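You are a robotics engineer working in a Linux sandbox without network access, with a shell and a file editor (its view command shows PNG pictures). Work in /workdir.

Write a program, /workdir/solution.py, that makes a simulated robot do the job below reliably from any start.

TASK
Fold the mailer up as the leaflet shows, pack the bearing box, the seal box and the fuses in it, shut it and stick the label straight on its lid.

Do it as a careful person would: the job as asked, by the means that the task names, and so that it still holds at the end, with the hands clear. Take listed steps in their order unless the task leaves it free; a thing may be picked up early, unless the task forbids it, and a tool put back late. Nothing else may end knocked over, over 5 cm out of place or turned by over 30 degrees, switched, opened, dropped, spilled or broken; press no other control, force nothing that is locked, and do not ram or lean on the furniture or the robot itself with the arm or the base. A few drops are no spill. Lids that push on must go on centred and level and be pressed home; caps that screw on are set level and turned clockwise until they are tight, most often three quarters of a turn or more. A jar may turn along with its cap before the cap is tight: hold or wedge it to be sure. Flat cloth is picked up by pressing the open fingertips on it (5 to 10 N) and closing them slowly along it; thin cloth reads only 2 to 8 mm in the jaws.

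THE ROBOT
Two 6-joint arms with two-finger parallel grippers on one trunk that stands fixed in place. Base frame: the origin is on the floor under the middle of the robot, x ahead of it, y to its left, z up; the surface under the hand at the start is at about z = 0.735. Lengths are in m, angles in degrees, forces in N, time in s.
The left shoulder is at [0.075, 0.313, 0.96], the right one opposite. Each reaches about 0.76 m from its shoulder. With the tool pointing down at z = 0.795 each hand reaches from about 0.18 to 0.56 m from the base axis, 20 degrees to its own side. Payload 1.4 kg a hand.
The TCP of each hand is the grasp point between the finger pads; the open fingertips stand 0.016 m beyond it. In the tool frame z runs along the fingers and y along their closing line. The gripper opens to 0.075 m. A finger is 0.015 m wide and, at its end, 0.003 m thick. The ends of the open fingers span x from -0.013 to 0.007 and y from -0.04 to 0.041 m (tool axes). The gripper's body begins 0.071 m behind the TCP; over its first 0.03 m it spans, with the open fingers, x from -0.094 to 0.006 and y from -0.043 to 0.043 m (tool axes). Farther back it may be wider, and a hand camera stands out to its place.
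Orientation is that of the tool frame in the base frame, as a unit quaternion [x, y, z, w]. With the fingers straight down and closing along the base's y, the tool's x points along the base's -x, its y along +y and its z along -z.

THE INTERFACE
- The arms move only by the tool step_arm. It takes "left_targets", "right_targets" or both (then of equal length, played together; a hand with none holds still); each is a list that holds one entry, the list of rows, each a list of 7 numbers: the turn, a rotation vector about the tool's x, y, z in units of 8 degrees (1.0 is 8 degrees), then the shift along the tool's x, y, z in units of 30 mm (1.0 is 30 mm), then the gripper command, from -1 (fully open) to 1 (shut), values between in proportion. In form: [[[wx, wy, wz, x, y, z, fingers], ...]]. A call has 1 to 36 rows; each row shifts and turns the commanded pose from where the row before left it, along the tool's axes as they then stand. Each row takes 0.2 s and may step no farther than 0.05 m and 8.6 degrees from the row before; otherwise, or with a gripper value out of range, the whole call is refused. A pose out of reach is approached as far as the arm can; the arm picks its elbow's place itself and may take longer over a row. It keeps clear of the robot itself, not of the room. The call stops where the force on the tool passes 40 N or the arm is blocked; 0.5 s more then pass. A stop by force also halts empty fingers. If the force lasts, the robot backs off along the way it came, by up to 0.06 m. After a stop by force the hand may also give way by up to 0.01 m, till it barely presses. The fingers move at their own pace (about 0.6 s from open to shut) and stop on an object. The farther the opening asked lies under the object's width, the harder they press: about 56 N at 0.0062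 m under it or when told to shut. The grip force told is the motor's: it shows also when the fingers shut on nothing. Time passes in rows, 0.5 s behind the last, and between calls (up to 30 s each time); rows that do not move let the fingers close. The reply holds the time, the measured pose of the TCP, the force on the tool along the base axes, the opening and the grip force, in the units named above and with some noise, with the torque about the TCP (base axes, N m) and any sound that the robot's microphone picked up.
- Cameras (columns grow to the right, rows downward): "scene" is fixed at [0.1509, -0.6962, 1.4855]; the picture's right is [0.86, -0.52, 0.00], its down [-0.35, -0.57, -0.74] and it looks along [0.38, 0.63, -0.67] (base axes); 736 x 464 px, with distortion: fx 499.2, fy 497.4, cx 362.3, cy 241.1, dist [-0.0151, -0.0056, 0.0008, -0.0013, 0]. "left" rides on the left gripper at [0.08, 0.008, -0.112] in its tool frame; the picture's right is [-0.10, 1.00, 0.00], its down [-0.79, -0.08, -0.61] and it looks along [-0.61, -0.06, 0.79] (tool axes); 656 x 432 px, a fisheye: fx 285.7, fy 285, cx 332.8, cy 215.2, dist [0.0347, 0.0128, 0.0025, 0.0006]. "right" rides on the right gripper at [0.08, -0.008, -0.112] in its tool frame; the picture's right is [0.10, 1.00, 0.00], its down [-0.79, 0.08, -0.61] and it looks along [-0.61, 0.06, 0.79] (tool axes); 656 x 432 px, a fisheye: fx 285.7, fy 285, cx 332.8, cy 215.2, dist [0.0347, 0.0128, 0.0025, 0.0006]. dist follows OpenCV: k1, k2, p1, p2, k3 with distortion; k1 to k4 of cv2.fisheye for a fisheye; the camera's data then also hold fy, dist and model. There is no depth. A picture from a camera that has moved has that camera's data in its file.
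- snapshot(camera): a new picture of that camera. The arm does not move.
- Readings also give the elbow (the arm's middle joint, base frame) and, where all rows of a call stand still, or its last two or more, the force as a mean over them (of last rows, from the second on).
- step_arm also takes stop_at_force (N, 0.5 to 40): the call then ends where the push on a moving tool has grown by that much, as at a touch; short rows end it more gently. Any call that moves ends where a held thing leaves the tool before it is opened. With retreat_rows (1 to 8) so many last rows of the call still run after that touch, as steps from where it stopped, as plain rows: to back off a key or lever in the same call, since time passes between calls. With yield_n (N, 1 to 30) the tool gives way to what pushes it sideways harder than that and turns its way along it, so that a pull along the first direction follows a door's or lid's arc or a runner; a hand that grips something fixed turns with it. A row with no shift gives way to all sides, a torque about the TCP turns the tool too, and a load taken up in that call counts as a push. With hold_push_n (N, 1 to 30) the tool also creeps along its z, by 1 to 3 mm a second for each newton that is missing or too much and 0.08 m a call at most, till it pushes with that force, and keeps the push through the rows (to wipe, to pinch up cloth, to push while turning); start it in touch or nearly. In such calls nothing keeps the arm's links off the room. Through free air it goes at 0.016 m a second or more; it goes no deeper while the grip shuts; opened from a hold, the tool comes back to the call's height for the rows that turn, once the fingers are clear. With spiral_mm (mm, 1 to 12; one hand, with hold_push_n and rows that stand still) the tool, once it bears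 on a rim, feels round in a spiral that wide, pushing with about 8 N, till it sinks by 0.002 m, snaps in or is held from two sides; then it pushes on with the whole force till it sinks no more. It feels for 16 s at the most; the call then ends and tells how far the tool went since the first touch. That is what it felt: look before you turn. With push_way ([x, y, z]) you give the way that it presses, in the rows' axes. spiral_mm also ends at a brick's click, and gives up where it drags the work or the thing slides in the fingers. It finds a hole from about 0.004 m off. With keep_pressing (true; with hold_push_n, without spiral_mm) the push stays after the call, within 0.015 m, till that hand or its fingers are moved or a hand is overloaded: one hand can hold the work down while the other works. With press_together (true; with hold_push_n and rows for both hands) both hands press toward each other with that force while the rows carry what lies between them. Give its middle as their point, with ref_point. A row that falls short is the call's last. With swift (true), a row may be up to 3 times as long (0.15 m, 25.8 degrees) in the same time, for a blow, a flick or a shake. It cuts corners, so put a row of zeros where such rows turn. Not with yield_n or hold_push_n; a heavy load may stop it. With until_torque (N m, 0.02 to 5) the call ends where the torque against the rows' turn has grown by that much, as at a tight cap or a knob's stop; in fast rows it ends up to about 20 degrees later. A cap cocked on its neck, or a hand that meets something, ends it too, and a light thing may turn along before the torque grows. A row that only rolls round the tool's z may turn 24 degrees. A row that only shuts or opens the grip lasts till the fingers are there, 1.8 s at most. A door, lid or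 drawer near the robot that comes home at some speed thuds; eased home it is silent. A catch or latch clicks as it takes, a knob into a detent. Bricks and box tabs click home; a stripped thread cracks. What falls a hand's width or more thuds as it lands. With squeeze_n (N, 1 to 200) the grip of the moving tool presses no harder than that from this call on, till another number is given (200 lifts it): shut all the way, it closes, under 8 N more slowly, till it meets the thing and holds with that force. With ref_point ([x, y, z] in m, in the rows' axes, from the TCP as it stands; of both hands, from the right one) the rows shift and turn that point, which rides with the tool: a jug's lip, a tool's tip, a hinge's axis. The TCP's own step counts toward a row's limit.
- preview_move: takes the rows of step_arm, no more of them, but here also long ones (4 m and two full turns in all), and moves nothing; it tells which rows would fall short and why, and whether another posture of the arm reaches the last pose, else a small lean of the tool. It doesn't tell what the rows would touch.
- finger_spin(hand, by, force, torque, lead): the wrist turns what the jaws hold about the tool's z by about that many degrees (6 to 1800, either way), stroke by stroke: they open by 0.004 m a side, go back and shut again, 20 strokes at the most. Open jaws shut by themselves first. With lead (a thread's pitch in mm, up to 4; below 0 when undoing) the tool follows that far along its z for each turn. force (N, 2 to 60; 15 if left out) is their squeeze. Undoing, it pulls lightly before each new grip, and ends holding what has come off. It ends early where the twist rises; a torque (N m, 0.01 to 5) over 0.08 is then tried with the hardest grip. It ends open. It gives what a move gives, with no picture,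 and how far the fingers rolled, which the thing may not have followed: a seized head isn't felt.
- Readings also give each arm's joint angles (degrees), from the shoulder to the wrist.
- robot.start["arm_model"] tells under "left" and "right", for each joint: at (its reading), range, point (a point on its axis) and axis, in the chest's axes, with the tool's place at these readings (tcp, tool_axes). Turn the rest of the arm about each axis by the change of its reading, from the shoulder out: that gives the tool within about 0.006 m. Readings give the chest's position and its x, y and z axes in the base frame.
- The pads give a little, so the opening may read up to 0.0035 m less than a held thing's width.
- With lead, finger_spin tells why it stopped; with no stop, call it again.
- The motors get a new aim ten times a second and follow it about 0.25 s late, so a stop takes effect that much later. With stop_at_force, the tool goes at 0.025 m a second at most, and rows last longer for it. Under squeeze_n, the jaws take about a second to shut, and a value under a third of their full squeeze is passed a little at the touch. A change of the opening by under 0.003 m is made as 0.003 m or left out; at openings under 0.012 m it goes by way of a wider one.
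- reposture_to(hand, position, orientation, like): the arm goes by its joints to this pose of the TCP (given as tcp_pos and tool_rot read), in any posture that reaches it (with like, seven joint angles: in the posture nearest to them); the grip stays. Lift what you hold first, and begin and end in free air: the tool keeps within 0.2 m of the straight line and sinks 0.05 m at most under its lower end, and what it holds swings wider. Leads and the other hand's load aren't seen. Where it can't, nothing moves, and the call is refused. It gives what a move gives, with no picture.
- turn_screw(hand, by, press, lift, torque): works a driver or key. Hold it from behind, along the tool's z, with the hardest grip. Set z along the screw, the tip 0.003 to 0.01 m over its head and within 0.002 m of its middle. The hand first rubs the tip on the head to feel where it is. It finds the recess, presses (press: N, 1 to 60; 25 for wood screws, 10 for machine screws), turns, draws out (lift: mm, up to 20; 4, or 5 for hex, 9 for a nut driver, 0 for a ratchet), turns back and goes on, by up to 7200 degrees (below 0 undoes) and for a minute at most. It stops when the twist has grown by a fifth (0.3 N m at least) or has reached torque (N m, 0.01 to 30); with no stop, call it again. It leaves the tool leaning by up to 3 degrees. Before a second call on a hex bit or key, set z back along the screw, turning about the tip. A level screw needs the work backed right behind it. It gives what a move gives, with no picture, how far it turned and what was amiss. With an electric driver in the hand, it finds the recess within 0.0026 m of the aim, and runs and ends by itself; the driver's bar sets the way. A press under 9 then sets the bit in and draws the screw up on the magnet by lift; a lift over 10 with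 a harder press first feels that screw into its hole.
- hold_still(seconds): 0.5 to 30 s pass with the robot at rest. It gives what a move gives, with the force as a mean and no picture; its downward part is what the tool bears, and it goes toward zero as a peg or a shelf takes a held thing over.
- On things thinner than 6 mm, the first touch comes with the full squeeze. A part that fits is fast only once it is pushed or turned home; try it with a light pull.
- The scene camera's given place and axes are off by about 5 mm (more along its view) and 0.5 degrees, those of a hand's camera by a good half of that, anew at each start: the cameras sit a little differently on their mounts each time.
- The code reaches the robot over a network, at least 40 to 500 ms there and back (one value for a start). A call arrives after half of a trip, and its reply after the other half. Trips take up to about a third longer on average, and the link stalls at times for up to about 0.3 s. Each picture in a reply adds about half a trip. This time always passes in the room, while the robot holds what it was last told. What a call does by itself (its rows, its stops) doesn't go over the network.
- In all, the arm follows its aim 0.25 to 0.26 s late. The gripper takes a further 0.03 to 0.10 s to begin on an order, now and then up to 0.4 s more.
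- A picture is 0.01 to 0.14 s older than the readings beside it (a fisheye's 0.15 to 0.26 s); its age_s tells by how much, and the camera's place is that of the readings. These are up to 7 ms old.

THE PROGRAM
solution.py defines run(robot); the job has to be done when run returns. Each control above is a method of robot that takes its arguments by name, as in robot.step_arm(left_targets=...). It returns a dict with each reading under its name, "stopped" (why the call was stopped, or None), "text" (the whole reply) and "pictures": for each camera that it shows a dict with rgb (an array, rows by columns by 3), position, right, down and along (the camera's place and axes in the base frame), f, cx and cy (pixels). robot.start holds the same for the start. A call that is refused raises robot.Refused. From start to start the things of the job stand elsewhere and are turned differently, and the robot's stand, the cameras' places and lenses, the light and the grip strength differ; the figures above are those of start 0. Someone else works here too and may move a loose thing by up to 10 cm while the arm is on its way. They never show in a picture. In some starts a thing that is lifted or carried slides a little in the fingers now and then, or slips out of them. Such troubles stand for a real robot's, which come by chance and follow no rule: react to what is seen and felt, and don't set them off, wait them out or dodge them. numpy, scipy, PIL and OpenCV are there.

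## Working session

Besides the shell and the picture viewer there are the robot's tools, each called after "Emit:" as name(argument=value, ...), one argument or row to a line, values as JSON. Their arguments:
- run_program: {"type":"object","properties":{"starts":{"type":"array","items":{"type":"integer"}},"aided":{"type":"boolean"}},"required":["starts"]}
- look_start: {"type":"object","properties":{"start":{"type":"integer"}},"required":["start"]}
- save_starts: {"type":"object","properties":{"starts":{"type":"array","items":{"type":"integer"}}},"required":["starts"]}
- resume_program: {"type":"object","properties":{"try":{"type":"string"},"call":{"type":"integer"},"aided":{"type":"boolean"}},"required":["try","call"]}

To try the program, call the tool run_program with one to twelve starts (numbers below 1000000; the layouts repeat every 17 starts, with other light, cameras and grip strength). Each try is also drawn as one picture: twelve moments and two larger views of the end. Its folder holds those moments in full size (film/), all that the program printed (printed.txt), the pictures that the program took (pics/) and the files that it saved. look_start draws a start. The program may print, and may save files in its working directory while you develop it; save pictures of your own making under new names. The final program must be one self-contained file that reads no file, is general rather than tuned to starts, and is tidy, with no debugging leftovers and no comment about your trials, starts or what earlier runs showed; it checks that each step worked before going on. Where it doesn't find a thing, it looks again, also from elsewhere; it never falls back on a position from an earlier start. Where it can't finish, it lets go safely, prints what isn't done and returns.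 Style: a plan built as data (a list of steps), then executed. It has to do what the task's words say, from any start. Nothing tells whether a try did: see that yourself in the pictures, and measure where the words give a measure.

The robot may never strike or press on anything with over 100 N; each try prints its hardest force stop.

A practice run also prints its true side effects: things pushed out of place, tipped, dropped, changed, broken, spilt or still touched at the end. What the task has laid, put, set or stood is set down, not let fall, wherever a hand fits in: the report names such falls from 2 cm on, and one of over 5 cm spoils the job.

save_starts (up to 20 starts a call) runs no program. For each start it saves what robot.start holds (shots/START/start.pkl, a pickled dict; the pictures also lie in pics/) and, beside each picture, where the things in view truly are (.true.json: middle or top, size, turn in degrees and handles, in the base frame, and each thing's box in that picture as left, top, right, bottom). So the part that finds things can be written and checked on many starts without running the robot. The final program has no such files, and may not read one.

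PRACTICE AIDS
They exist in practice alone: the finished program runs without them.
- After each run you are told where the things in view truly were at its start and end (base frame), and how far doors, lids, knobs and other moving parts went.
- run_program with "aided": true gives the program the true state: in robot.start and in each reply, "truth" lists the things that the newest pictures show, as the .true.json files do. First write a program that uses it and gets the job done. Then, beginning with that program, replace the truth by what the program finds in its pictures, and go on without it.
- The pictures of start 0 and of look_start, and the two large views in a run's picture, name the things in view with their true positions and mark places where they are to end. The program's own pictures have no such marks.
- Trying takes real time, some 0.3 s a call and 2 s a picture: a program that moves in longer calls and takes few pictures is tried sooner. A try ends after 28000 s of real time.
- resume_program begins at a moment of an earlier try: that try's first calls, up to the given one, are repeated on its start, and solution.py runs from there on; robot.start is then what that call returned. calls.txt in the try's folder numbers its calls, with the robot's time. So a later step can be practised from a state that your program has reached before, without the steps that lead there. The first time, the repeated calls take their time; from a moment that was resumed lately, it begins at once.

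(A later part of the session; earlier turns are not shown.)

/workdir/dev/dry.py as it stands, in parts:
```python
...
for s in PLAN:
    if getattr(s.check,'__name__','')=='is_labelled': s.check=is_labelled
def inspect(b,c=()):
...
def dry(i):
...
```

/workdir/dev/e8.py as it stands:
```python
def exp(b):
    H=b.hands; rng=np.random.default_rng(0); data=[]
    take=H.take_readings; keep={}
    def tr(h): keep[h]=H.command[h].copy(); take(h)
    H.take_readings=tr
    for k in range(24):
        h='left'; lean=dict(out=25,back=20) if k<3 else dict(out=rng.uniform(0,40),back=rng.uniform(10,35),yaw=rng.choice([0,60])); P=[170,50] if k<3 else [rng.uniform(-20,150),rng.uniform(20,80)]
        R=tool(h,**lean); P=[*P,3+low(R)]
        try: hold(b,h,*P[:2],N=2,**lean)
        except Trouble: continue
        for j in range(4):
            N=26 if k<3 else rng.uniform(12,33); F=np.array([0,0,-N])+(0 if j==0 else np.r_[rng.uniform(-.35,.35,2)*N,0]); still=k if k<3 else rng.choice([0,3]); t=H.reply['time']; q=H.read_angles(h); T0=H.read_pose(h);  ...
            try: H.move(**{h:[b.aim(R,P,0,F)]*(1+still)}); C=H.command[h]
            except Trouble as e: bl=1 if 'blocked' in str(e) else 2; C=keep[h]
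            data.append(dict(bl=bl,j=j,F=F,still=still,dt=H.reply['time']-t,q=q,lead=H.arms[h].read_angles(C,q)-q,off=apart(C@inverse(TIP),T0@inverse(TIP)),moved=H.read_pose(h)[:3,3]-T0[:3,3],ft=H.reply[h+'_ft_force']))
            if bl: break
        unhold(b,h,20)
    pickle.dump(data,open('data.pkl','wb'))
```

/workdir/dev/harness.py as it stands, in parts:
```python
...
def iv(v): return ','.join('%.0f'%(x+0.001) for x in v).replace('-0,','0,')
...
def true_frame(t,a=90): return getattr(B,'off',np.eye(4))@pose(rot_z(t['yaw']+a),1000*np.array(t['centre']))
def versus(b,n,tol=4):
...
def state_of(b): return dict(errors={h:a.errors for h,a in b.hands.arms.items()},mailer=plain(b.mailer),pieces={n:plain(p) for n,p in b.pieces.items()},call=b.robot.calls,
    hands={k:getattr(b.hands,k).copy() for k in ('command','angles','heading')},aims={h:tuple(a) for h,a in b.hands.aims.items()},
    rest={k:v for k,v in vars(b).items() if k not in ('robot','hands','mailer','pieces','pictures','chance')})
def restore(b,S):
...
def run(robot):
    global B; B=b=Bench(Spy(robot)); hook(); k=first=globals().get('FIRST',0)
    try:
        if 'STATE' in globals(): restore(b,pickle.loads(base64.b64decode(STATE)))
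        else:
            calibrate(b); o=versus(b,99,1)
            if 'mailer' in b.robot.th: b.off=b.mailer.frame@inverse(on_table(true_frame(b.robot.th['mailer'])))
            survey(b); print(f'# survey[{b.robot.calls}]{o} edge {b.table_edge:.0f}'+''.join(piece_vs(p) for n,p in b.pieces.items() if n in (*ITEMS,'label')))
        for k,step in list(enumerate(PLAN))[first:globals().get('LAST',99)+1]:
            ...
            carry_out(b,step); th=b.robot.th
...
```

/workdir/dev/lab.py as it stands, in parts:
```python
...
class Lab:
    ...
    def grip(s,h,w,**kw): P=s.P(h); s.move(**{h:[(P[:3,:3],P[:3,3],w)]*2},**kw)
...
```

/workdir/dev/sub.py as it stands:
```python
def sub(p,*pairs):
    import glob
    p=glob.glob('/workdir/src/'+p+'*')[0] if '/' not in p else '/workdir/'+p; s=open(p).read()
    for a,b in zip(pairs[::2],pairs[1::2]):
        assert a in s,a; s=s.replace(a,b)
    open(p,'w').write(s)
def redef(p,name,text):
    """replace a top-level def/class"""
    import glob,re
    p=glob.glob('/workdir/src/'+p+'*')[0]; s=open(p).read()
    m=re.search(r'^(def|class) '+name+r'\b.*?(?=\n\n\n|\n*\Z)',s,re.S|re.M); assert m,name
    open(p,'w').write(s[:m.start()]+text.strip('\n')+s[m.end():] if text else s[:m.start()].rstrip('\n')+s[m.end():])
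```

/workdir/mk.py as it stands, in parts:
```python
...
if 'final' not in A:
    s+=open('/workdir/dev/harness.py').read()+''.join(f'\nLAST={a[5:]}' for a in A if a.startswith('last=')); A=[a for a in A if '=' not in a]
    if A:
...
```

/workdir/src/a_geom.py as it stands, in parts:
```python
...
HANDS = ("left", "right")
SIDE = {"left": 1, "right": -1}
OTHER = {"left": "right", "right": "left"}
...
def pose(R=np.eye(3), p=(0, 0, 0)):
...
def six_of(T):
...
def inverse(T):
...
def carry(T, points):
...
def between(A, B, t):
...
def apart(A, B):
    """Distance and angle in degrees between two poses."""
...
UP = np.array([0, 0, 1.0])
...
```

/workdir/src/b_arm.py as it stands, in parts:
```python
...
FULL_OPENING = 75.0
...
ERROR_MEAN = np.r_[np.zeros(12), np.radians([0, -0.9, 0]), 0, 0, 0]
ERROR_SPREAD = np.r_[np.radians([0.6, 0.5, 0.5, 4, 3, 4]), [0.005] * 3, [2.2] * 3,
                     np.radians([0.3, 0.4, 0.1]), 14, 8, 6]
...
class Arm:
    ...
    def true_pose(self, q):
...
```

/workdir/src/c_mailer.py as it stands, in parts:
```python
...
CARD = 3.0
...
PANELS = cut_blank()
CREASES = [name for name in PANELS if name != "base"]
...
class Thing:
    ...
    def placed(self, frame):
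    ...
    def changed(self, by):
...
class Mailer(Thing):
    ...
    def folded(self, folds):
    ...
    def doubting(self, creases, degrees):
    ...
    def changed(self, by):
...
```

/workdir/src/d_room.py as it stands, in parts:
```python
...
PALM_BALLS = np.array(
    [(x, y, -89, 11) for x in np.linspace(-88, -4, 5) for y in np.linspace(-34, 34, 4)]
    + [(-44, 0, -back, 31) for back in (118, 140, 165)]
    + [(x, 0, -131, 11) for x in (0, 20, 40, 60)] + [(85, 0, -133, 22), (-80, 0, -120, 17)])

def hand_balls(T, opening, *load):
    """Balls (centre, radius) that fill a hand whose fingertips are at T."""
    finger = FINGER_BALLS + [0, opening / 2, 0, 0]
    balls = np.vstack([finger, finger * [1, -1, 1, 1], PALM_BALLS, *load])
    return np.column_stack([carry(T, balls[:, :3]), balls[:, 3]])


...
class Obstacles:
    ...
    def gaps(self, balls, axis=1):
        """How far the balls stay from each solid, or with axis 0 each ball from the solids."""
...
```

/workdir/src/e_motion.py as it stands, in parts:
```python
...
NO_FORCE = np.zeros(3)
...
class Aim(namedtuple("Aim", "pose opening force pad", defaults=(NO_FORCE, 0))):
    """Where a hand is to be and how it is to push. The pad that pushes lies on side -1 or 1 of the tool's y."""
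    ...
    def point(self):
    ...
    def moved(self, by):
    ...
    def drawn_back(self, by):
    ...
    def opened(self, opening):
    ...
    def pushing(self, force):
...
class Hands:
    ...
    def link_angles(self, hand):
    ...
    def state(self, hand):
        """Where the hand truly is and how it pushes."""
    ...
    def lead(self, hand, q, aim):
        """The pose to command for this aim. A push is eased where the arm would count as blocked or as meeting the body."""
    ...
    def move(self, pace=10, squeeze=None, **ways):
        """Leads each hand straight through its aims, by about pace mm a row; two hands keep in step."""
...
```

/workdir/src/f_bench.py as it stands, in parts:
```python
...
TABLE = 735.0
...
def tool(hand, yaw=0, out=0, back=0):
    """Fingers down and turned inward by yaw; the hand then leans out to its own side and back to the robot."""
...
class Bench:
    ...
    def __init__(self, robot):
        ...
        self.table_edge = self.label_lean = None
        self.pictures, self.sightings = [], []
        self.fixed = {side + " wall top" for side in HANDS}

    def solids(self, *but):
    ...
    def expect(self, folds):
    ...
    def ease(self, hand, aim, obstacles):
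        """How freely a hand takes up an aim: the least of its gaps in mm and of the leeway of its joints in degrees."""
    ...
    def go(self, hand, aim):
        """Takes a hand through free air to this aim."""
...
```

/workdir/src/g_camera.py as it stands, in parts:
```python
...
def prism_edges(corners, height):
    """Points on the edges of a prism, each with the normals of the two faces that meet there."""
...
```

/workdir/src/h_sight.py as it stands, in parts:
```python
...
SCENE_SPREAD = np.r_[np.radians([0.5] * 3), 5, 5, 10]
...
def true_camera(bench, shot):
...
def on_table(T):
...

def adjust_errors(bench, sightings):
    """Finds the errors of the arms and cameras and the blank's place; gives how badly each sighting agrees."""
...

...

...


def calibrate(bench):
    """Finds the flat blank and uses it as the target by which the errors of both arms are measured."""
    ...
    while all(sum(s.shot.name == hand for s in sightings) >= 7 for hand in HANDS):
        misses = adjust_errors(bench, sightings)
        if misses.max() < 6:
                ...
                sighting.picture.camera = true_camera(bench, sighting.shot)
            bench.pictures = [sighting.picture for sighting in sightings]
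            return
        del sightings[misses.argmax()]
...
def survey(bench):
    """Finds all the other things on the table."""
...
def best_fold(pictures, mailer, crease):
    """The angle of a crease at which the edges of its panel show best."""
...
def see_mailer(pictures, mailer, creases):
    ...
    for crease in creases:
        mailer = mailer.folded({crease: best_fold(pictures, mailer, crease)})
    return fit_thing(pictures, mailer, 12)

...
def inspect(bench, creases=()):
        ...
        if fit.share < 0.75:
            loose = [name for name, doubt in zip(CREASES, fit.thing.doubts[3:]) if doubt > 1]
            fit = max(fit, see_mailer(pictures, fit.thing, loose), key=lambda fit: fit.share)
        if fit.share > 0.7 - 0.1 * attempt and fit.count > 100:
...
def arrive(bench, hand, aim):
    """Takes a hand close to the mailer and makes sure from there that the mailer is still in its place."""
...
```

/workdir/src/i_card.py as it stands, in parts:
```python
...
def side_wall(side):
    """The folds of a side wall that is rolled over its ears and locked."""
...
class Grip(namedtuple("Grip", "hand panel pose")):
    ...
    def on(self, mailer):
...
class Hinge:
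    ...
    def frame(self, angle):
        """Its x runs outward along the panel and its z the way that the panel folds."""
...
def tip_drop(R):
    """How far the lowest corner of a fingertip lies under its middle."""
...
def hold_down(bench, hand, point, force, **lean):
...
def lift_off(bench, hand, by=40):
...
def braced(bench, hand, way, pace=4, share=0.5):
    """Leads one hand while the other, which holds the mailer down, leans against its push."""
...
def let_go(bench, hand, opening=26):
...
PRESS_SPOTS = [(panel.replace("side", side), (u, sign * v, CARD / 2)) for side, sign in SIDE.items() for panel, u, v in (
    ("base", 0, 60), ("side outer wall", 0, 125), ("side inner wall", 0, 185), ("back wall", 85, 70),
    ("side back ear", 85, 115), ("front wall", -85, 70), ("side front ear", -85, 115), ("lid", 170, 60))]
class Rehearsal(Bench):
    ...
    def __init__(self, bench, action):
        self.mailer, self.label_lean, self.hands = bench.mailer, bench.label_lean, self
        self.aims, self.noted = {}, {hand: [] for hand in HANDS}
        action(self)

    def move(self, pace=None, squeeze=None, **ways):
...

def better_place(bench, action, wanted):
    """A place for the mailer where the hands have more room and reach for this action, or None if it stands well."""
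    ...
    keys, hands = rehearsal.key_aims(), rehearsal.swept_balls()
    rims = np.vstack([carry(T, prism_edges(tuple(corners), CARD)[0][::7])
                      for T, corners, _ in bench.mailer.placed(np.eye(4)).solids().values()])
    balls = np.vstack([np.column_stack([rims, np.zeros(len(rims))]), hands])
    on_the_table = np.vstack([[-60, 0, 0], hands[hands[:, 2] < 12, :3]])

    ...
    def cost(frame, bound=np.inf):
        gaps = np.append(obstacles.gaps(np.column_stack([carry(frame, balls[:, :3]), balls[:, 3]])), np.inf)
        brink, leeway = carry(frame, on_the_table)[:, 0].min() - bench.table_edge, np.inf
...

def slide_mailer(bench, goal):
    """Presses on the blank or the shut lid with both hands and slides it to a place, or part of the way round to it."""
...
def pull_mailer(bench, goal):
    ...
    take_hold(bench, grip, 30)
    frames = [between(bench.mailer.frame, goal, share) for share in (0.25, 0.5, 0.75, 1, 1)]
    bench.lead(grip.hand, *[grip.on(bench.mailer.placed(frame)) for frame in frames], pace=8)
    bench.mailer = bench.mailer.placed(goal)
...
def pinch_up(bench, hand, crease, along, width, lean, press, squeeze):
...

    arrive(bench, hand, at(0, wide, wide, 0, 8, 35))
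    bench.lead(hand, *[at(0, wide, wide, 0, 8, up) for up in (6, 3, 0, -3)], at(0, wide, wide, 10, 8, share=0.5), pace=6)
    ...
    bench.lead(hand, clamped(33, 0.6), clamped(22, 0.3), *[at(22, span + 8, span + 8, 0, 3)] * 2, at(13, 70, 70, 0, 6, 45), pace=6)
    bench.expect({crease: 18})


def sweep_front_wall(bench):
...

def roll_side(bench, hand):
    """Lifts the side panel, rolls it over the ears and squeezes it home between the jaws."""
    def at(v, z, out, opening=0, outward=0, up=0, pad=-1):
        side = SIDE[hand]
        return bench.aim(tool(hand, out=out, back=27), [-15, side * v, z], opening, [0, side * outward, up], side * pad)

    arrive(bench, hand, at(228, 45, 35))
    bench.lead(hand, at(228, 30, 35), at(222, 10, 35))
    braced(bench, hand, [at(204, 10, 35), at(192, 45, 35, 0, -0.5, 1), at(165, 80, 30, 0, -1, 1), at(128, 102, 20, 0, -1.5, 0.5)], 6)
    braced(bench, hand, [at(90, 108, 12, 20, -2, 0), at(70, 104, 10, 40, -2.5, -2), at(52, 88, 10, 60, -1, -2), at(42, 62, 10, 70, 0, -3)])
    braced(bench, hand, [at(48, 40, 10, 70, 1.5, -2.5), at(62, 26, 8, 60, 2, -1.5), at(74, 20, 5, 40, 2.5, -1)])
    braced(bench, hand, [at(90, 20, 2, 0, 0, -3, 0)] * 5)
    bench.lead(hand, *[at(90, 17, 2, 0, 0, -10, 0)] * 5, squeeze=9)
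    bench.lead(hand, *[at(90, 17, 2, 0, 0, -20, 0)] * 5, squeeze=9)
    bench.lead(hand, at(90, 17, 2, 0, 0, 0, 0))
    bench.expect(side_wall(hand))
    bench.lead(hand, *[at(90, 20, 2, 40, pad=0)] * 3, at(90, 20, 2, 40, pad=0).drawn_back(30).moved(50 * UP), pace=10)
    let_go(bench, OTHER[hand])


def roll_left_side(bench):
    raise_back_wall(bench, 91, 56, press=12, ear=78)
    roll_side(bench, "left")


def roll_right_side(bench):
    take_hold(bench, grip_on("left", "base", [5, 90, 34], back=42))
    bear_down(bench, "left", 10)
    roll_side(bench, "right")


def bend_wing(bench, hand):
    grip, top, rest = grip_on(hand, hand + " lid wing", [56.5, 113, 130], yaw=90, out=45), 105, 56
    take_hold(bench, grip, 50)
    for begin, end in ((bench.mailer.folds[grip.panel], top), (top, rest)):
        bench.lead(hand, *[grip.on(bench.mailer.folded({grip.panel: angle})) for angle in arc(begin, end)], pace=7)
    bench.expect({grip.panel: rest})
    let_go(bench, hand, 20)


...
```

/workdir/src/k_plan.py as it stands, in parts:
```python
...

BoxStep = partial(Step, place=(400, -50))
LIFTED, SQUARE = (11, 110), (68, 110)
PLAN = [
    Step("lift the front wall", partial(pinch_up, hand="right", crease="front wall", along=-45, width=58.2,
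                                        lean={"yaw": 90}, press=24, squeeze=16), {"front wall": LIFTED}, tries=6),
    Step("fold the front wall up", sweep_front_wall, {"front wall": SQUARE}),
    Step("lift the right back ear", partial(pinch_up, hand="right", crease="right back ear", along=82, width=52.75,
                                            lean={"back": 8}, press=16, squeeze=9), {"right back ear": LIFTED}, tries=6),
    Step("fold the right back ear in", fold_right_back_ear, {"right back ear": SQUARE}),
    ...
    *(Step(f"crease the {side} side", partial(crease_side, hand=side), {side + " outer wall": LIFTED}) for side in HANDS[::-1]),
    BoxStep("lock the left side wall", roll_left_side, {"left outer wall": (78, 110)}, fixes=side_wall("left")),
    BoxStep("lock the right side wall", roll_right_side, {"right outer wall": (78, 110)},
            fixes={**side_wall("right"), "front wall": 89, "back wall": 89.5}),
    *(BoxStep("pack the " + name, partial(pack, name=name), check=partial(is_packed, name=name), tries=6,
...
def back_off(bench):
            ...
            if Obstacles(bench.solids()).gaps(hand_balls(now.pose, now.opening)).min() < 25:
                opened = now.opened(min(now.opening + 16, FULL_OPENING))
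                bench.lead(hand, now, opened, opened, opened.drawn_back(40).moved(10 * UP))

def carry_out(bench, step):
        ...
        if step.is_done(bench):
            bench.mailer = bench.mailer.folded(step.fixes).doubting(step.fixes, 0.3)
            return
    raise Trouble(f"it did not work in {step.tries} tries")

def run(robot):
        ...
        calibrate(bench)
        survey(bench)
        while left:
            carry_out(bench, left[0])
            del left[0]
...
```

```bash
cd /workdir && export OMP_NUM_THREADS=1 OPENBLAS_NUM_THREADS=1 && python - <<'E'
import sys; sys.path.insert(0,'dev')
from sub import *
sub('h_','''            loose = [name for name, doubt in zip(CREASES, fit.thing.doubts[3:]) if doubt > 1]
''','''            loose = [name for name in CREASES if name not in bench.fixed]
''','''        mailer = mailer.folded({crease: best_fold(pictures, mailer, crease)})
''','''        mailer = mailer.folded({crease: best_fold(pictures, mailer, crease)}).doubting([crease], 4)
''','''            bench.pictures = [sighting.picture for sighting in sightings]
''','''            bench.pictures = [sighting.picture for sighting in sightings]
''','''    sightings = []

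    def sight(name)''','''    sightings = bench.sightings

    def sight(name)''','misses = adjust_errors(bench, sightings)','misses = adjust_errors(bench)')
redef('h_','adjust_errors','''
def adjust_errors(bench, touches=()):
    """Finds the errors of the arms and cameras and the blank's place; gives how badly each sighting agrees."""
    mean, spread = np.r_[ERROR_MEAN, ERROR_MEAN, np.zeros(9)], np.r_[ERROR_SPREAD, ERROR_SPREAD, SCENE_SPREAD, 20, 100, 100]
    guess, (left, right) = bench.mailer, bench.hands.arms.values()

    def misses(shares):
        left.errors, right.errors, bench.scene_errors, moved = np.split(mean + shares * spread, [18, 36, 42])
        bench.mailer = guess.changed(moved)
        return np.array([s.weights @ six_of(inverse(bench.mailer.frame @ s.place) @ true_camera(bench, s.shot))
                         for s in bench.sightings])

    def all_misses(shares):
        return np.r_[misses(shares).ravel(), [2 * (arm.true_pose(q)[2, 3] - height) for arm, q, height in touches], shares]

    return np.linalg.norm(misses(least_squares(all_misses, np.zeros(len(mean)), ftol=1e-3).x), axis=1)
''')
sub('i_','''    rims = np.vstack([carry(T, prism_edges(tuple(corners), CARD)[0][::7])
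                      for T, corners, _ in bench.mailer.placed(np.eye(4)).solids().values()])
    balls = np.vstack([np.column_stack([rims, np.zeros(len(rims))]), hands])
''','''    balls = np.vstack([rim_balls(bench.mailer), hands])
''','obstacles.gaps(np.column_stack([carry(frame, balls[:, :3]), balls[:, 3]]))','obstacles.gaps(carry_balls(frame, balls))',
'def better_place(','''def rim_balls(mailer):
    """Points along the edges of the mailer, in its own frame."""
    solids = mailer.placed(np.eye(4)).solids().values()
    return np.pad(np.vstack([carry(T, prism_edges(tuple(corners), CARD)[0][::4]) for T, corners, _ in solids]), ((0, 0), (0, 1)))


def better_place(''')
sub('d_','''    balls = np.vstack([finger, finger * [1, -1, 1, 1], PALM_BALLS, *load])
    return np.column_stack([carry(T, balls[:, :3]), balls[:, 3]])
''','''    return carry_balls(T, np.vstack([finger, finger * [1, -1, 1, 1], PALM_BALLS, *load]))
''','def hand_balls(','''def carry_balls(T, balls):
    return np.column_stack([carry(T, balls[:, :3]), balls[:, 3]])


def hand_balls(''')
redef('i_','slide_mailer','''
def free_way(bench, goal):
    """The frames through which the mailer slides to a place without brushing anything."""
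    begin, rim, obstacles = bench.mailer.frame, rim_balls(bench.mailer), Obstacles(bench.solids(*PANELS, "table"))

    def way(turned, x, y):
        via = pose(between(begin, goal, turned)[:3, :3], between(begin, goal, 0.5)[:3, 3] + [x, y, 0])
        return [between(a, b, t) for a, b in ((begin, via), (via, goal)) for t in (0.25, 0.5, 0.75, 1)]

    def rating(detour):
        room = sum(min(*obstacles.gaps(carry_balls(frame, rim)), frame[0, 3] - bench.table_edge - 30, 12) for frame in way(*detour))
        return room - 0.1 * np.hypot(*detour[1:]) - 4 * abs(detour[0] - 0.5)

    return way(*max(product((0, 0.5, 1), range(-75, 76, 25), range(-75, 76, 25)), key=rating))


def touch_at(hand, frame, spot, force=NO_FORCE):
    R = tool(hand, out=22, back=5)
    return Aim(pose(R, carry(frame, spot) + tip_drop(R) * UP), 0, force)


def press_spot(bench, hand, frames):
    """The spot of the blank or of the shut lid on which a hand can press best, with the mailer at each of these frames."""
    obstacles, panels = Obstacles(bench.solids(*PANELS, "table")), bench.mailer.placed(np.eye(4)).panels

    def rating(spot, frame):
        aim, handy = touch_at(hand, frame, spot), [375, frame[1, 3] + SIDE[hand] * 135, TABLE]
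        return min(bench.ease(hand, aim, obstacles), aim.point[0] - bench.table_edge - 10, 20) - 0.1 * np.linalg.norm(aim.point - handy)

    spots = [(panel, carry(panels[panel], spot) + CARD / 2 * UP) for panel, spot in PRESS_SPOTS]
    flat = [spot for panel, spot in spots if (panel == "lid" if bench.mailer.folds["lid"] > 60 else spot[2] < 8)]
    return max(flat, key=lambda spot: min(rating(spot, frame) for frame in frames))


def feel_table(bench):
    """The pictures do not tell how long the fingers are, so each hand touches the blank."""
    touches = []
    for hand, arm in bench.hands.arms.items():
        aim = touch_at(hand, bench.mailer.frame, press_spot(bench, hand, [bench.mailer.frame]))
        bench.go(hand, aim.moved(25 * UP))
        bench.lead(hand, aim, *[aim.moved(-4 * UP).pushing(-5 * UP)] * 2)
        touches.append((arm, bench.hands.link_angles(hand), aim.point[2]))
        lift_off(bench, hand)
    adjust_errors(bench, touches)


def slide_mailer(bench, goal):
    """Presses on the blank or the shut lid with both hands and slides it to a place, or part of the way round to it."""
    begin, hands = bench.mailer.frame, bench.hands
    goal = pose(between(begin, goal, 45 / max(apart(begin, goal)[1], 45))[:3, :3], goal[:3, 3])
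    spots = {hand: press_spot(bench, hand, [begin, *free_way(bench, goal)[3::4]]) for hand in HANDS}

    def way(hand, frames):
        at, points = partial(touch_at, hand, spot=spots[hand]), [carry(frame, spots[hand]) for frame in frames]
        drags = [3 * step / (np.linalg.norm(step) + 0.2) - 6 * UP for step in np.diff(points, axis=0)]
        return [at(frames[0]), at(frames[0], force=-6 * UP), *(at(frame, force=drag) for frame, drag in zip(frames, [drags[0], *drags]))]

    for hand, spot in spots.items():
        arrive(bench, hand, touch_at(hand, bench.mailer.frame, spot).moved(25 * UP))
    frames = [bench.mailer.frame, *free_way(bench, goal)]
    hands.move(5, **{hand: way(hand, frames) for hand in HANDS})
    for _ in range(2):
        hands.move(5, **{hand: [aim.pushing([*hands.state(hand).force[:2].clip(-6, 6), -6])] * 2 for hand, aim in hands.aims.items()})
    bench.mailer = bench.mailer.placed(goal)
    hands.move(5, **{hand: [aim.pushing(-6 * UP), aim.pushing(NO_FORCE), aim.pushing(NO_FORCE).moved(30 * UP)]
                     for hand, aim in hands.aims.items()})
''')
sub('i_','''    frames = [between(bench.mailer.frame, goal, share) for share in (0.25, 0.5, 0.75, 1, 1)]
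    bench.lead(grip.hand, *[grip.on(bench.mailer.placed(frame)) for frame in frames], pace=8)''',
'''    bench.lead(grip.hand, *[grip.on(bench.mailer.placed(frame)) for frame in (*free_way(bench, goal), goal)], pace=8)''',
'''    arrive(bench, hand, at(0, wide, wide, 0, 8, 35))''','''    hold_down(bench, OTHER[hand], [25, -SIDE[hand] * 80, CARD], 14, out=30)
    arrive(bench, hand, at(0, wide, wide, 0, 8, 35))''',
'''    bench.expect({crease: 18})
''','''    bench.expect({crease: 18})
    lift_off(bench, OTHER[hand])
''')
redef('i_','roll_side','''
def roll_side(bench, hand):
    """Lifts the side panel, rolls it over the ears, squeezes it between the jaws and pushes its tabs home."""
    def at(v, z, out, opening=0, outward=0, up=0, pad=-1):
        side = SIDE[hand]
        return bench.aim(tool(hand, out=out, back=27), [-15, side * v, z], opening, [0, side * outward, up], side * pad)

    clicks = bench.hands.clicks
    if bench.mailer.folds[hand + " inner wall"] < 25:
        arrive(bench, hand, at(228, 45, 35))
        bench.lead(hand, at(228, 30, 35), at(222, 10, 35))
        braced(bench, hand, [at(204, 10, 35), at(192, 45, 35, 0, -0.5, 1), at(165, 80, 30, 0, -1, 1), at(128, 102, 20, 0, -1.5, 0.5)], 6)
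        braced(bench, hand, [at(90, 108, 12, 20, -2, 0), at(70, 104, 10, 40, -2.5, -2), at(52, 88, 10, 60, -1, -2), at(42, 62, 10, 70, 0, -3)])
    else:
        arrive(bench, hand, at(165, 70, 35, 60, pad=1))
        braced(bench, hand, [at(145, 42, 35, 60, pad=1), at(97, 45, 35, 58, -2, pad=1), at(97, 45, 10, 58, -1, -2, pad=1)])
    braced(bench, hand, [at(48, 40, 10, 65, 1.5, -2.5), at(62, 26, 8, 55, 2, -1.5), at(74, 20, 5, 40, 2.5, -1)])
    braced(bench, hand, [at(90, 20, 2, 0, 0, -3, 0)] * 5)
    bench.lead(hand, *[at(90, 17, 2, 0, 0, -10, 0)] * 5, *[at(90, 17, 2, 0, 0, -20, 0)] * 5, at(90, 17, 2, 0, 0, 0, 0), squeeze=9)
    bench.expect(side_wall(hand))
    bench.lead(hand, *[at(90, 20, 2, 40, pad=0)] * 3, at(90, 20, 2, 40, pad=0).drawn_back(30).moved(50 * UP), pace=10)
    for force in (16, 23):
        if bench.hands.clicks < clicks + 2:
            press_wall_top(bench, hand, force)
    if bench.hands.clicks > clicks:
        bench.locked.add(hand)
    let_go(bench, OTHER[hand])


def press_wall_top(bench, hand, force):
    """Lays the side of a finger across a side wall, where it bears on the inner wall."""
    aim = bench.aim(tool(hand, out=52, back=10), [-10, SIDE[hand] * 85, 68]).drawn_back(-15)
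    arrive(bench, hand, aim.moved(30 * UP))
    bench.lead(hand, aim, *[aim.pushing(bench.mailer.frame[:3, :3] @ [0, -0.1 * SIDE[hand], -1] * force)] * 4, aim, aim.moved(30 * UP))


def is_locked(bench, side):
    return side in bench.locked
''')
sub('f_','''        self.fixed = {side + " wall top" for side in HANDS}
''','''        self.fixed, self.locked = {side + " wall top" for side in HANDS}, set()
''')
sub('k_','press=24, squeeze=16','press=15, squeeze=16','press=16, squeeze=9','press=13, squeeze=9',
'''{"left outer wall": (78, 110)}, fixes=side_wall("left")),''','''rolled("left"), partial(is_locked, side="left"), side_wall("left")),''',
'''{"right outer wall": (78, 110)},
            fixes={**''','''rolled("right"), partial(is_locked, side="right"),
            {**''','BoxStep = partial(','''def rolled(side):
    return {side + " outer wall": (78, 110)}


BoxStep = partial(''',
'''.doubting(step.fixes, 0.3)
''','''.doubting(step.fixes, 0.3)
            bench.fixed.update(step.fixes)
''','''        survey(bench)
''','''        survey(bench)
        feel_table(bench)
''','opened = now.opened(min(now.opening + 16, FULL_OPENING))','opened = now.opened(min(now.opening + 16, FULL_OPENING)).moved(3 * UP)',
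'bench.lead(hand, now, opened, opened,','bench.lead(hand, now.moved(3 * UP), opened, opened,')
sub('dev/harness.py',"""calibrate(b); o=versus(b,99,1)
            if 'mailer' in b.robot.th: b.off=b.mailer.frame@inverse(on_table(true_frame(b.robot.th['mailer'])))
            survey(b)""","""calibrate(b); o=versus(b,99,1); tm=b.robot.th.get('mailer'); tm=tm and on_table(true_frame(tm))
            if tm is not None: b.off=b.mailer.frame@inverse(tm)
            survey(b); z=[a.errors[17] for a in b.hands.arms.values()]; feel_table(b); o+=' dz'+iv(np.subtract([a.errors[17] for a in b.hands.arms.values()],z))""",
"'pictures','chance')","'pictures','chance','sightings')",
"""w{n.opening:.1f}\"""","""w{n.opening:.1f}"+f" R{(R:=np.linalg.norm(H.reply[h+'_ft_force'])):.0f}"*int(R>24)""")
E
python dev/dry.py 0 4 -v | cut -c1-200 | grep -v "^1[2-9]\|^2[01]"
```

```text
multiprocessing.pool.RemoteTraceback: 
"""
Traceback (most recent call last):
  File "/workdir/dev/dry.py", line 43, in dry
    t0=time.process_time(); make_room(b,s.rehearsal or s.action,s.place); t0=time.process_time()-t0; o+=' cpu%.0f'%t0*(t0>5); o+=''.join(f' m{k}={g:.0f}' for k,g in worst.items() if g<6); worst.clear(); s.action(b); inspect(b)
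                            ~~~~~~~~~^^^^^^^^^^^^^^^^^^^^^^^^^^^^^^^^^^^
  File "/workdir/src/i_card.py", line 269, in make_room
    goal = better_place(bench, action, wanted)
  File "/workdir/src/i_card.py", line 155, in better_place
    rehearsal, obstacles = Rehearsal(bench, action), Obstacles(bench.solids(*PANELS, "table"))
                           ~~~~~~~~~^^^^^^^^^^^^^^^
  File "/workdir/src/i_card.py", line 114, in __init__
    action(self)
    ~~~~~~^^^^^^
  File "/workdir/src/i_card.py", line 301, in pinch_up
    bench.expect({crease: 18})
    ~~~~~~~~~~~~^^^^^^^^^^^^^^
  File "/workdir/src/f_bench.py", line 41, in expect
    self.mailer = self.mailer.folded(folds).doubting([name for name in folds if name not in self.fixed], 4)
                                                                                            ^^^^^^^^^^
AttributeError: 'Rehearsal' object has no attribute 'fixed'
"""

The above exception was the direct cause of the following exception:

Traceback (most recent call last):
  File "/workdir/dev/dry.py", line 55, in <module>
    for o in p.imap(dry,[int(a) for a in sys.argv[1:] if a.isdigit()] or range(17)): print(o)
             ~~~~~~^^^^^^^^^^^^^^^^^^^^^^^^^^^^^^^^^^^^^^^^^^^^^^^^^^^^^^^^^^^^^^^^
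AttributeError: 'Rehearsal' object has no attribute 'fixed'
```

```bash
cd /workdir && export OMP_NUM_THREADS=1 OPENBLAS_NUM_THREADS=1 && python - <<'E'
import sys; sys.path.insert(0,'dev')
from sub import *
sub('i_','''        self.aims, self.noted = {}, {hand: [] for hand in HANDS}
''','''        self.aims, self.noted = {}, {hand: [] for hand in HANDS}
        self.fixed, self.locked, self.clicks = set(), set(), 0
''')
sub('dev/dry.py',"    if getattr(s.check,'__name__','')=='is_labelled': s.check=is_labelled","    if getattr(s.check,'__name__','')=='is_labelled' or 'lock' in s.name: s.check=is_labelled")
E
python dev/dry.py 0 4 -v 2>&1 | cut -c1-200 | grep -v "^1[2-9]\|^2[01]" | tail -32
```

```text
## 0
0 lift the front wall arms=3 cmd=-5
3 fold the right back ear in ml:fw=2 @370,-65,0 r:rbe=2
4 fold the left back ear in l:lbe=1 l:llw=1 r:l=-9 r:tf=3 r:rbe=-4 r:rlw=-9
5 fold the back wall up r:bw=2 r:l=-21 r:tf=-19 r:rbe=-2 r:rlw=-23
6 fold the left front ear in l:lfe=3
7 fold the right front ear in r:fw=5 r:rfe=2
8 crease the right side r:rfe=2
9 crease the left side l:lfe=3
10 lock the left side wall ml:fw=2 @400,-50,0 r:rfe=6 r:rbe=-2 r:rlw=4 l:l=3 l:tf=2 l:lfe=-7 l:llw=-9 l:low=1 l:lwt=3 l:liw=-1
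11 lock the right side wall ml:fw=2 ml:lfe=4 ml:low=3 ml:lwt=-0 ml:liw=1 @410,-20,0 l:lfe=4 l:low=-5 l:lwt=-5 l:liw=-4 r:l=3 r:tf=2 r:rfe=-6 r:rlw=-9 r:row=2 r:rwt=3 r:riw=-1
## 4
0 lift the front wall @370,-65,-0 arms=4 cmd=-5
3 fold the right back ear in r:rbe=2
4 fold the left back ear in l:lbe=1 l:llw=1 r:l=-9 r:tf=3 r:rbe=-4 r:rlw=-9
5 fold the back wall up r:bw=2 r:l=-21 r:tf=-19 r:rbe=-2 r:rlw=-23
6 fold the left front ear in l:lfe=3
7 fold the right front ear in r:fw=5 r:rfe=2
8 crease the right side r:rfe=2
9 crease the left side l:lfe=3
10 lock the left side wall ml:fw=2 @400,-65,0 r:rfe=6 r:rbe=-2 r:rlw=4 l:l=3 l:tf=2 l:lfe=-7 l:llw=-9 l:low=1 l:lwt=3 l:liw=-1
11 lock the right side wall ml:fw=2 @410,-50,0 l:lfe=4 l:low=-4 l:lwt=-5 l:liw=-3 r:l=3 r:tf=2 r:rfe=-6 r:rlw=-10 r:row=2 r:rwt=2 r:riw=-1
```

```bash
cd /workdir && export OMP_NUM_THREADS=1 OPENBLAS_NUM_THREADS=1 && python - <<'E'
import sys; sys.path.insert(0,'dev')
from sub import *
sub('i_','[25, -SIDE[hand] * 80, CARD], 14, out=30)','[32, -SIDE[hand] * 86, CARD], 13, out=38)')
sub('k_','along=-45, width=58.2','along=-55, width=58.2')
E
python dev/dry.py 0 -v 2>&1 | cut -c1-200 | grep "^[02] "; python mk.py
```

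```text
(no output)
```

Emit:
run_program(
  starts=[1,3,4,8],
  aided=true,
)

```text
start 1: the program ran to its end; ended at 870 s after 334 calls; force stops 0; side effects: none; picture: runs/067_start1/film.png
truly, at the start (base frame, m): mailer middle [0.297, -0.127, 0.736], turned -89.0 degrees; bearing box middle [0.47, 0.338, 0.753], turned -153.0 degrees; mailer inside top [0.301, -0.127, 0.738], turned -89.0 degrees; seal box middle [0.492, 0.255, 0.758], turned -164.0 degrees; fuses middle [0.514, 0.172, 0.755], turned -154.0 degrees; label middle [0.333, -0.483, 0.81], turned -59.0 degrees; mailer front wall middle [0.212, -0.129, 0.736], turned to 0.0 degrees (shut 90.0, open 0.0); mailer back wall middle [0.382, -0.125, 0.736], turned to -0.0 degrees (shut 90.0, open 0.0); mailer right outer wall middle [0.3, -0.25, 0.736], turned to -0.0 degrees (shut 90.0, open 0.0); mailer right front ear middle [0.215, -0.244, 0.736], turned to -0.0 degrees (shut 90.0, open 0.0); mailer right back ear middle [0.384, -0.24, 0.736], turned to 0.0 degrees (shut 90.0, open 0.0); mailer left outer wall middle [0.294, -0.005, 0.736], turned to -0.0 degrees (shut 90.0, open 0.0); mailer right wall top middle [0.3, -0.282, 0.736], turned to 0.0 degrees (shut 90.0, open 0.0); mailer left front ear middle [0.21, -0.014, 0.736], turned to -0.0 degrees (shut 90.0, open 0.0); mailer left back ear middle [0.378, -0.011, 0.736], turned to 0.0 degrees (shut 90.0, open 0.0); mailer left wall top middle [0.293, 0.028, 0.736], turned to 0.0 degrees (shut 90.0, open 0.0)
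truly, at the end (base frame, m): mailer middle [0.401, -0.051, 0.736], turned -97.0 degrees; bearing box middle [0.47, 0.338, 0.753], turned -153.0 degrees; mailer inside top [0.405, -0.051, 0.738], turned -97.0 degrees; seal box middle [0.492, 0.255, 0.758], turned -164.0 degrees; fuses middle [0.514, 0.172, 0.755], turned -154.0 degrees; label middle [0.333, -0.483, 0.81], turned -59.0 degrees; mailer right inner wall middle [0.377, -0.235, 0.75], turned to 0.7 degrees (shut 90.0, open 0.0); mailer left inner wall middle [0.419, 0.087, 0.779], turned to 63.6 degrees (shut 90.0, open 0.0); label feeder middle [0.37, -0.461, 0.772], turned -59.0 degrees; mailer left wall top middle [0.42, 0.1, 0.752], turned to 44.7 degrees (shut 90.0, open 0.0); mailer right wall top middle [0.381, -0.204, 0.745], turned to 0.7 degrees (shut 90.0, open 0.0); spares board middle [0.492, 0.255, 0.739], turned -157.0 degrees; mailer left front ear middle [0.377, 0.05, 0.767], turned to 73.8 degrees (shut 90.0, open 0.0); mailer left outer wall middle [0.416, 0.07, 0.743], turned to 12.6 degrees (shut 90.0, open 0.0); mailer right lid wing middle [0.521, -0.17, 0.82], turned to 0.0 degrees (shut 90.0, open 0.0); mailer right outer wall middle [0.385, -0.172, 0.74], turned to 7.6 degrees (shut 90.0, open 0.0)
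truly, parts that move: mailer front wall turns from 90 (shut) to 0 (open) degrees: 0 at the start, 0 to 140.8 on the way, 82.1 at the end; mailer back wall turns from 90 (shut) to 0 (open) degrees: -0 at the start, -0 to 91.1 on the way, 47.5 at the end; mailer right outer wall turns from 90 (shut) to 0 (open) degrees: -0 at the start, -0 to 39.7 on the way, 7.6 at the end; mailer right front ear turns from 90 (shut) to 0 (open) degrees: -0 at the start, -12.5 to 155 on the way, 79.8 at the end; mailer right back ear turns from 90 (shut) to 0 (open) degrees: 0 at the start, -0.1 to 158.6 on the way, 79.9 at the end; mailer left outer wall turns from 90 (shut) to 0 (open) degrees: -0 at the start, -0 to 90 on the way, 12.6 at the end; mailer right wall top turns from 90 (shut) to 0 (open) degrees: 0 at the start, -0.1 to 1.4 on the way, 0.7 at the end; mailer left front ear turns from 90 (shut) to 0 (open) degrees: -0 at the start, -12.5 to 155.4 on the way, 73.8 at the end
reached 10 cpu 46

start 3: the program ran to its end; ended at 446 s after 224 calls; force stops 0; side effects: none; picture: runs/067_start3/film.png
truly, at the start (base frame, m): mailer middle [0.344, -0.024, 0.736], turned -75.0 degrees; bearing box middle [0.376, 0.42, 0.753], turned -172.0 degrees; mailer inside top [0.348, -0.023, 0.738], turned -75.0 degrees; seal box middle [0.37, 0.334, 0.758], turned 177.0 degrees; fuses middle [0.364, 0.249, 0.755], turned -173.0 degrees; label middle [0.329, -0.431, 0.81], turned -91.0 degrees; mailer front wall middle [0.262, -0.046, 0.736], turned to 0.0 degrees (shut 90.0, open 0.0); mailer right front ear middle [0.292, -0.157, 0.736], turned to -0.0 degrees (shut 90.0, open 0.0); mailer right outer wall middle [0.375, -0.143, 0.736], turned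 to -0.0 degrees (shut 90.0, open 0.0); mailer left front ear middle [0.233, 0.065, 0.736], turned to -0.0 degrees (shut 90.0, open 0.0); mailer left inner wall middle [0.296, 0.156, 0.736], turned to 0.0 degrees (shut 90.0, open 0.0); mailer right wall top middle [0.383, -0.174, 0.736], turned to 0.0 degrees (shut 90.0, open 0.0); mailer left wall top middle [0.304, 0.125, 0.736], turned to 0.0 degrees (shut 90.0, open 0.0); mailer back wall middle [0.427, -0.002, 0.736], turned to -0.0 degrees (shut 90.0, open 0.0); mailer left outer wall middle [0.313, 0.094, 0.736], turned to -0.0 degrees (shut 90.0, open 0.0); spares board middle [0.37, 0.334, 0.739], turned -176.0 degrees
truly, at the end (base frame, m): mailer middle [0.361, -0.033, 0.737], turned -89.0 degrees; bearing box middle [0.376, 0.42, 0.753], turned -172.0 degrees; mailer inside top [0.365, -0.033, 0.738], turned -89.0 degrees; seal box middle [0.37, 0.334, 0.758], turned 177.0 degrees; fuses middle [0.364, 0.249, 0.755], turned -173.0 degrees; label middle [0.329, -0.431, 0.81], turned -91.0 degrees; label feeder middle [0.372, -0.431, 0.772], turned -91.0 degrees; mailer left inner wall middle [0.359, 0.154, 0.737], turned to -0.0 degrees (shut 90.0, open 0.0); mailer right inner wall middle [0.364, -0.219, 0.737], turned to -0.0 degrees (shut 90.0, open 0.0); spares board middle [0.37, 0.334, 0.739], turned -176.0 degrees; mailer left wall top middle [0.359, 0.122, 0.737], turned to 0.2 degrees (shut 90.0, open 0.0); mailer right wall top middle [0.364, -0.188, 0.737], turned to 0.2 degrees (shut 90.0, open 0.0); mailer right outer wall middle [0.363, -0.155, 0.737], turned to 0.2 degrees (shut 90.0, open 0.0); mailer left outer wall middle [0.36, 0.09, 0.737], turned to 0.0 degrees (shut 90.0, open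 0.0); mailer right front ear middle [0.279, -0.149, 0.737], turned to 0.5 degrees (shut 90.0, open 0.0); mailer left front ear middle [0.276, 0.081, 0.737], turned to 0.0 degrees (shut 90.0, open 0.0)
truly, parts that move: mailer front wall turns from 90 (shut) to 0 (open) degrees: 0 at the start, 0 to 0.5 on the way, 0 at the end; mailer right front ear turns from 90 (shut) to 0 (open) degrees: -0 at the start, -0 to 0.5 on the way, 0.5 at the end; mailer right outer wall turns from 90 (shut) to 0 (open) degrees: -0 at the start, -0 to 0.3 on the way, 0.2 at the end; mailer left front ear turns from 90 (shut) to 0 (open) degrees: -0 at the start, -0 to -0 on the way, 0 at the end; mailer left inner wall turns from 90 (shut) to 0 (open) degrees: 0 at the start, 0 to 0 on the way, -0 at the end; mailer right wall top turns from 90 (shut) to 0 (open) degrees: 0 at the start, 0 to 0.3 on the way, 0.2 at the end; mailer left wall top turns from 90 (shut) to 0 (open) degrees: 0 at the start, 0 to 0.3 on the way, 0.2 at the end; mailer back wall turns from 90 (shut) to 0 (open) degrees: -0 at the start, -0 to -0 on the way, 0 at the end
reached 0 cpu 30

start 4: the program ran to its end; ended at 711 s after 304 calls; force stops 0; side effects: pk mailer front is still touched; picture: runs/067_start4/film.png
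truly, at the start (base frame, m): mailer middle [0.356, -0.02, 0.736], turned -53.0 degrees; bearing box middle [0.319, 0.258, 0.753], turned -60.0 degrees; mailer inside top [0.359, -0.017, 0.738], turned -53.0 degrees; seal box middle [0.401, 0.284, 0.758], turned -71.0 degrees; fuses middle [0.483, 0.309, 0.755], turned -61.0 degrees; label middle [0.398, -0.489, 0.81], turned -67.0 degrees; mailer front wall middle [0.288, -0.071, 0.736], turned to 0.0 degrees (shut 90.0, open 0.0); mailer right front ear middle [0.358, -0.162, 0.736], turned to -0.0 degrees (shut 90.0, open 0.0); mailer right outer wall middle [0.43, -0.118, 0.736], turned to -0.0 degrees (shut 90.0, open 0.0); mailer right wall top middle [0.449, -0.143, 0.736], turned to 0.0 degrees (shut 90.0, open 0.0); mailer right inner wall middle [0.468, -0.169, 0.736], turned to 0.0 degrees (shut 90.0, open 0.0); mailer left front ear middle [0.22, 0.021, 0.736], turned to -0.0 degrees (shut 90.0, open 0.0); mailer back wall middle [0.424, 0.032, 0.736], turned to -0.0 degrees (shut 90.0, open 0.0); mailer right back ear middle [0.492, -0.061, 0.736], turned to 0.0 degrees (shut 90.0, open 0.0); mailer left outer wall middle [0.282, 0.078, 0.736], turned to -0.0 degrees (shut 90.0, open 0.0); mailer left wall top middle [0.263, 0.104, 0.736], turned to 0.0 degrees (shut 90.0, open 0.0)
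truly, at the end (base frame, m): mailer middle [0.392, 0.231, 0.834], turned -10.0 degrees; bearing box middle [0.319, 0.258, 0.753], turned -60.0 degrees; mailer inside top [0.393, 0.235, 0.834], turned -10.0 degrees; seal box middle [0.491, 0.322, 0.758], turned -72.0 degrees; fuses middle [0.47, 0.37, 0.755], turned -10.0 degrees; label middle [0.398, -0.489, 0.81], turned -67.0 degrees; mailer left front ear middle [0.292, 0.209, 0.919], turned to -1.6 degrees (shut 90.0, open 0.0); mailer front wall middle [0.401, 0.191, 0.888], turned to 80.5 degrees (shut 90.0, open 0.0); mailer left outer wall middle [0.276, 0.252, 0.868], turned to 0.9 degrees (shut 90.0, open 0.0); mailer left wall top middle [0.246, 0.257, 0.877], turned to 0.6 degrees (shut 90.0, open 0.0); mailer left back ear middle [0.319, 0.322, 0.853], turned to 89.8 degrees (shut 90.0, open 0.0); mailer left inner wall middle [0.216, 0.263, 0.887], turned to 0.5 degrees (shut 90.0, open 0.0); mailer back wall middle [0.398, 0.308, 0.805], turned to 28.8 degrees (shut 90.0, open 0.0); mailer right front ear middle [0.509, 0.17, 0.856], turned to -2.1 degrees (shut 90.0, open 0.0); spares board middle [0.401, 0.284, 0.739], turned -64.0 degrees; mailer right outer wall middle [0.508, 0.21, 0.801], turned to 0.9 degrees (shut 90.0, open 0.0)
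truly, parts that move: mailer front wall turns from 90 (shut) to 0 (open) degrees: 0 at the start, 0 to 141.9 on the way, 80.5 at the end; mailer right front ear turns from 90 (shut) to 0 (open) degrees: -0 at the start, -14.7 to 0.1 on the way, -2.1 at the end; mailer right outer wall turns from 90 (shut) to 0 (open) degrees: -0 at the start, -0 to 7.9 on the way, 0.9 at the end; mailer right wall top turns from 90 (shut) to 0 (open) degrees: 0 at the start, 0 to 0.2 on the way, 0.2 at the end; mailer right inner wall turns from 90 (shut) to 0 (open) degrees: 0 at the start, 0 to 3.4 on the way, 3.4 at the end; mailer left front ear turns from 90 (shut) to 0 (open) degrees: -0 at the start, -14.7 to 0.1 on the way, -1.6 at the end; mailer back wall turns from 90 (shut) to 0 (open) degrees: -0 at the start, -0 to 57.9 on the way, 28.8 at the end; mailer right back ear turns from 90 (shut) to 0 (open) degrees: 0 at the start, 0 to 160 on the way, 83.1 at the end
reached 4 cpu 68

start 8: the program ran to its end; ended at 936 s after 389 calls; force stops 2, the hardest at 40 N; side effects: none; picture: runs/067_start8/film.png
truly, at the start (base frame, m): mailer middle [0.331, -0.167, 0.736], turned -107.0 degrees; bearing box middle [0.31, 0.315, 0.753], turned -121.0 degrees; mailer inside top [0.335, -0.169, 0.738], turned -107.0 degrees; seal box middle [0.373, 0.257, 0.758], turned -132.0 degrees; fuses middle [0.436, 0.199, 0.755], turned -122.0 degrees; label middle [0.37, -0.475, 0.81], turned -72.0 degrees; mailer back wall middle [0.413, -0.193, 0.736], turned to -0.0 degrees (shut 90.0, open 0.0); mailer left outer wall middle [0.367, -0.051, 0.736], turned to -0.0 degrees (shut 90.0, open 0.0); mailer left back ear middle [0.445, -0.083, 0.736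], turned to 0.0 degrees (shut 90.0, open 0.0); mailer front wall middle [0.249, -0.142, 0.736], turned to 0.0 degrees (shut 90.0, open 0.0); mailer lid middle [0.493, -0.218, 0.736], turned to -0.0 degrees (shut 90.0, open 0.0); mailer right back ear middle [0.377, -0.302, 0.736], turned to 0.0 degrees (shut 90.0, open 0.0); mailer right outer wall middle [0.294, -0.284, 0.736], turned to -0.0 degrees (shut 90.0, open 0.0); mailer left wall top middle [0.377, -0.02, 0.736], turned to 0.0 degrees (shut 90.0, open 0.0); mailer left front ear middle [0.285, -0.033, 0.736], turned to -0.0 degrees (shut 90.0, open 0.0); mailer left lid wing middle [0.524, -0.119, 0.736], turned to 0.0 degrees (shut 90.0, open 0.0)
truly, at the end (base frame, m): mailer middle [0.377, -0.078, 0.736], turned -68.0 degrees; bearing box middle [0.31, 0.315, 0.753], turned -121.0 degrees; mailer inside top [0.381, -0.076, 0.738], turned -68.0 degrees; seal box middle [0.373, 0.257, 0.758], turned -132.0 degrees; fuses middle [0.436, 0.199, 0.755], turned -122.0 degrees; label middle [0.37, -0.475, 0.81], turned -72.0 degrees; spares board middle [0.373, 0.257, 0.739], turned -125.0 degrees; mailer left lid wing middle [0.462, 0.069, 0.82], turned to -4.1 degrees (shut 90.0, open 0.0); mailer right inner wall middle [0.448, -0.249, 0.751], turned to 0.4 degrees (shut 90.0, open 0.0); label feeder middle [0.411, -0.462, 0.772], turned -72.0 degrees; mailer right wall top middle [0.436, -0.22, 0.746], turned to 0.7 degrees (shut 90.0, open 0.0); mailer right front ear middle [0.381, -0.178, 0.767], turned to 79.7 degrees (shut 90.0, open 0.0); mailer left inner wall middle [0.323, 0.054, 0.781], turned to 75.1 degrees (shut 90.0, open 0.0); mailer right outer wall middle [0.424, -0.191, 0.741], turned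 to 8.5 degrees (shut 90.0, open 0.0); mailer left wall top middle [0.32, 0.063, 0.753], turned to 26.3 degrees (shut 90.0, open 0.0); mailer left back ear middle [0.395, 0.028, 0.774], turned to 87.1 degrees (shut 90.0, open 0.0)
truly, parts that move: mailer back wall turns from 90 (shut) to 0 (open) degrees: -0 at the start, -0 to 91.8 on the way, 48.7 at the end; mailer left outer wall turns from 90 (shut) to 0 (open) degrees: -0 at the start, -0 to 90.5 on the way, 14 at the end; mailer left back ear turns from 90 (shut) to 0 (open) degrees: 0 at the start, 0 to 168.6 on the way, 87.1 at the end; mailer front wall turns from 90 (shut) to 0 (open) degrees: 0 at the start, 0 to 142.7 on the way, 83.3 at the end; mailer lid turns from 90 (shut) to 0 (open) degrees: -0 at the start, -1.2 to -0 on the way, -0.7 at the end; mailer right back ear turns from 90 (shut) to 0 (open) degrees: 0 at the start, 0 to 157 on the way, 81.5 at the end; mailer right outer wall turns from 90 (shut) to 0 (open) degrees: -0 at the start, -0 to 40 on the way, 8.5 at the end; mailer left wall top turns from 90 (shut) to 0 (open) degrees: 0 at the start, 0 to 60.1 on the way, 26.3 at the end
reached 10 cpu 60
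```

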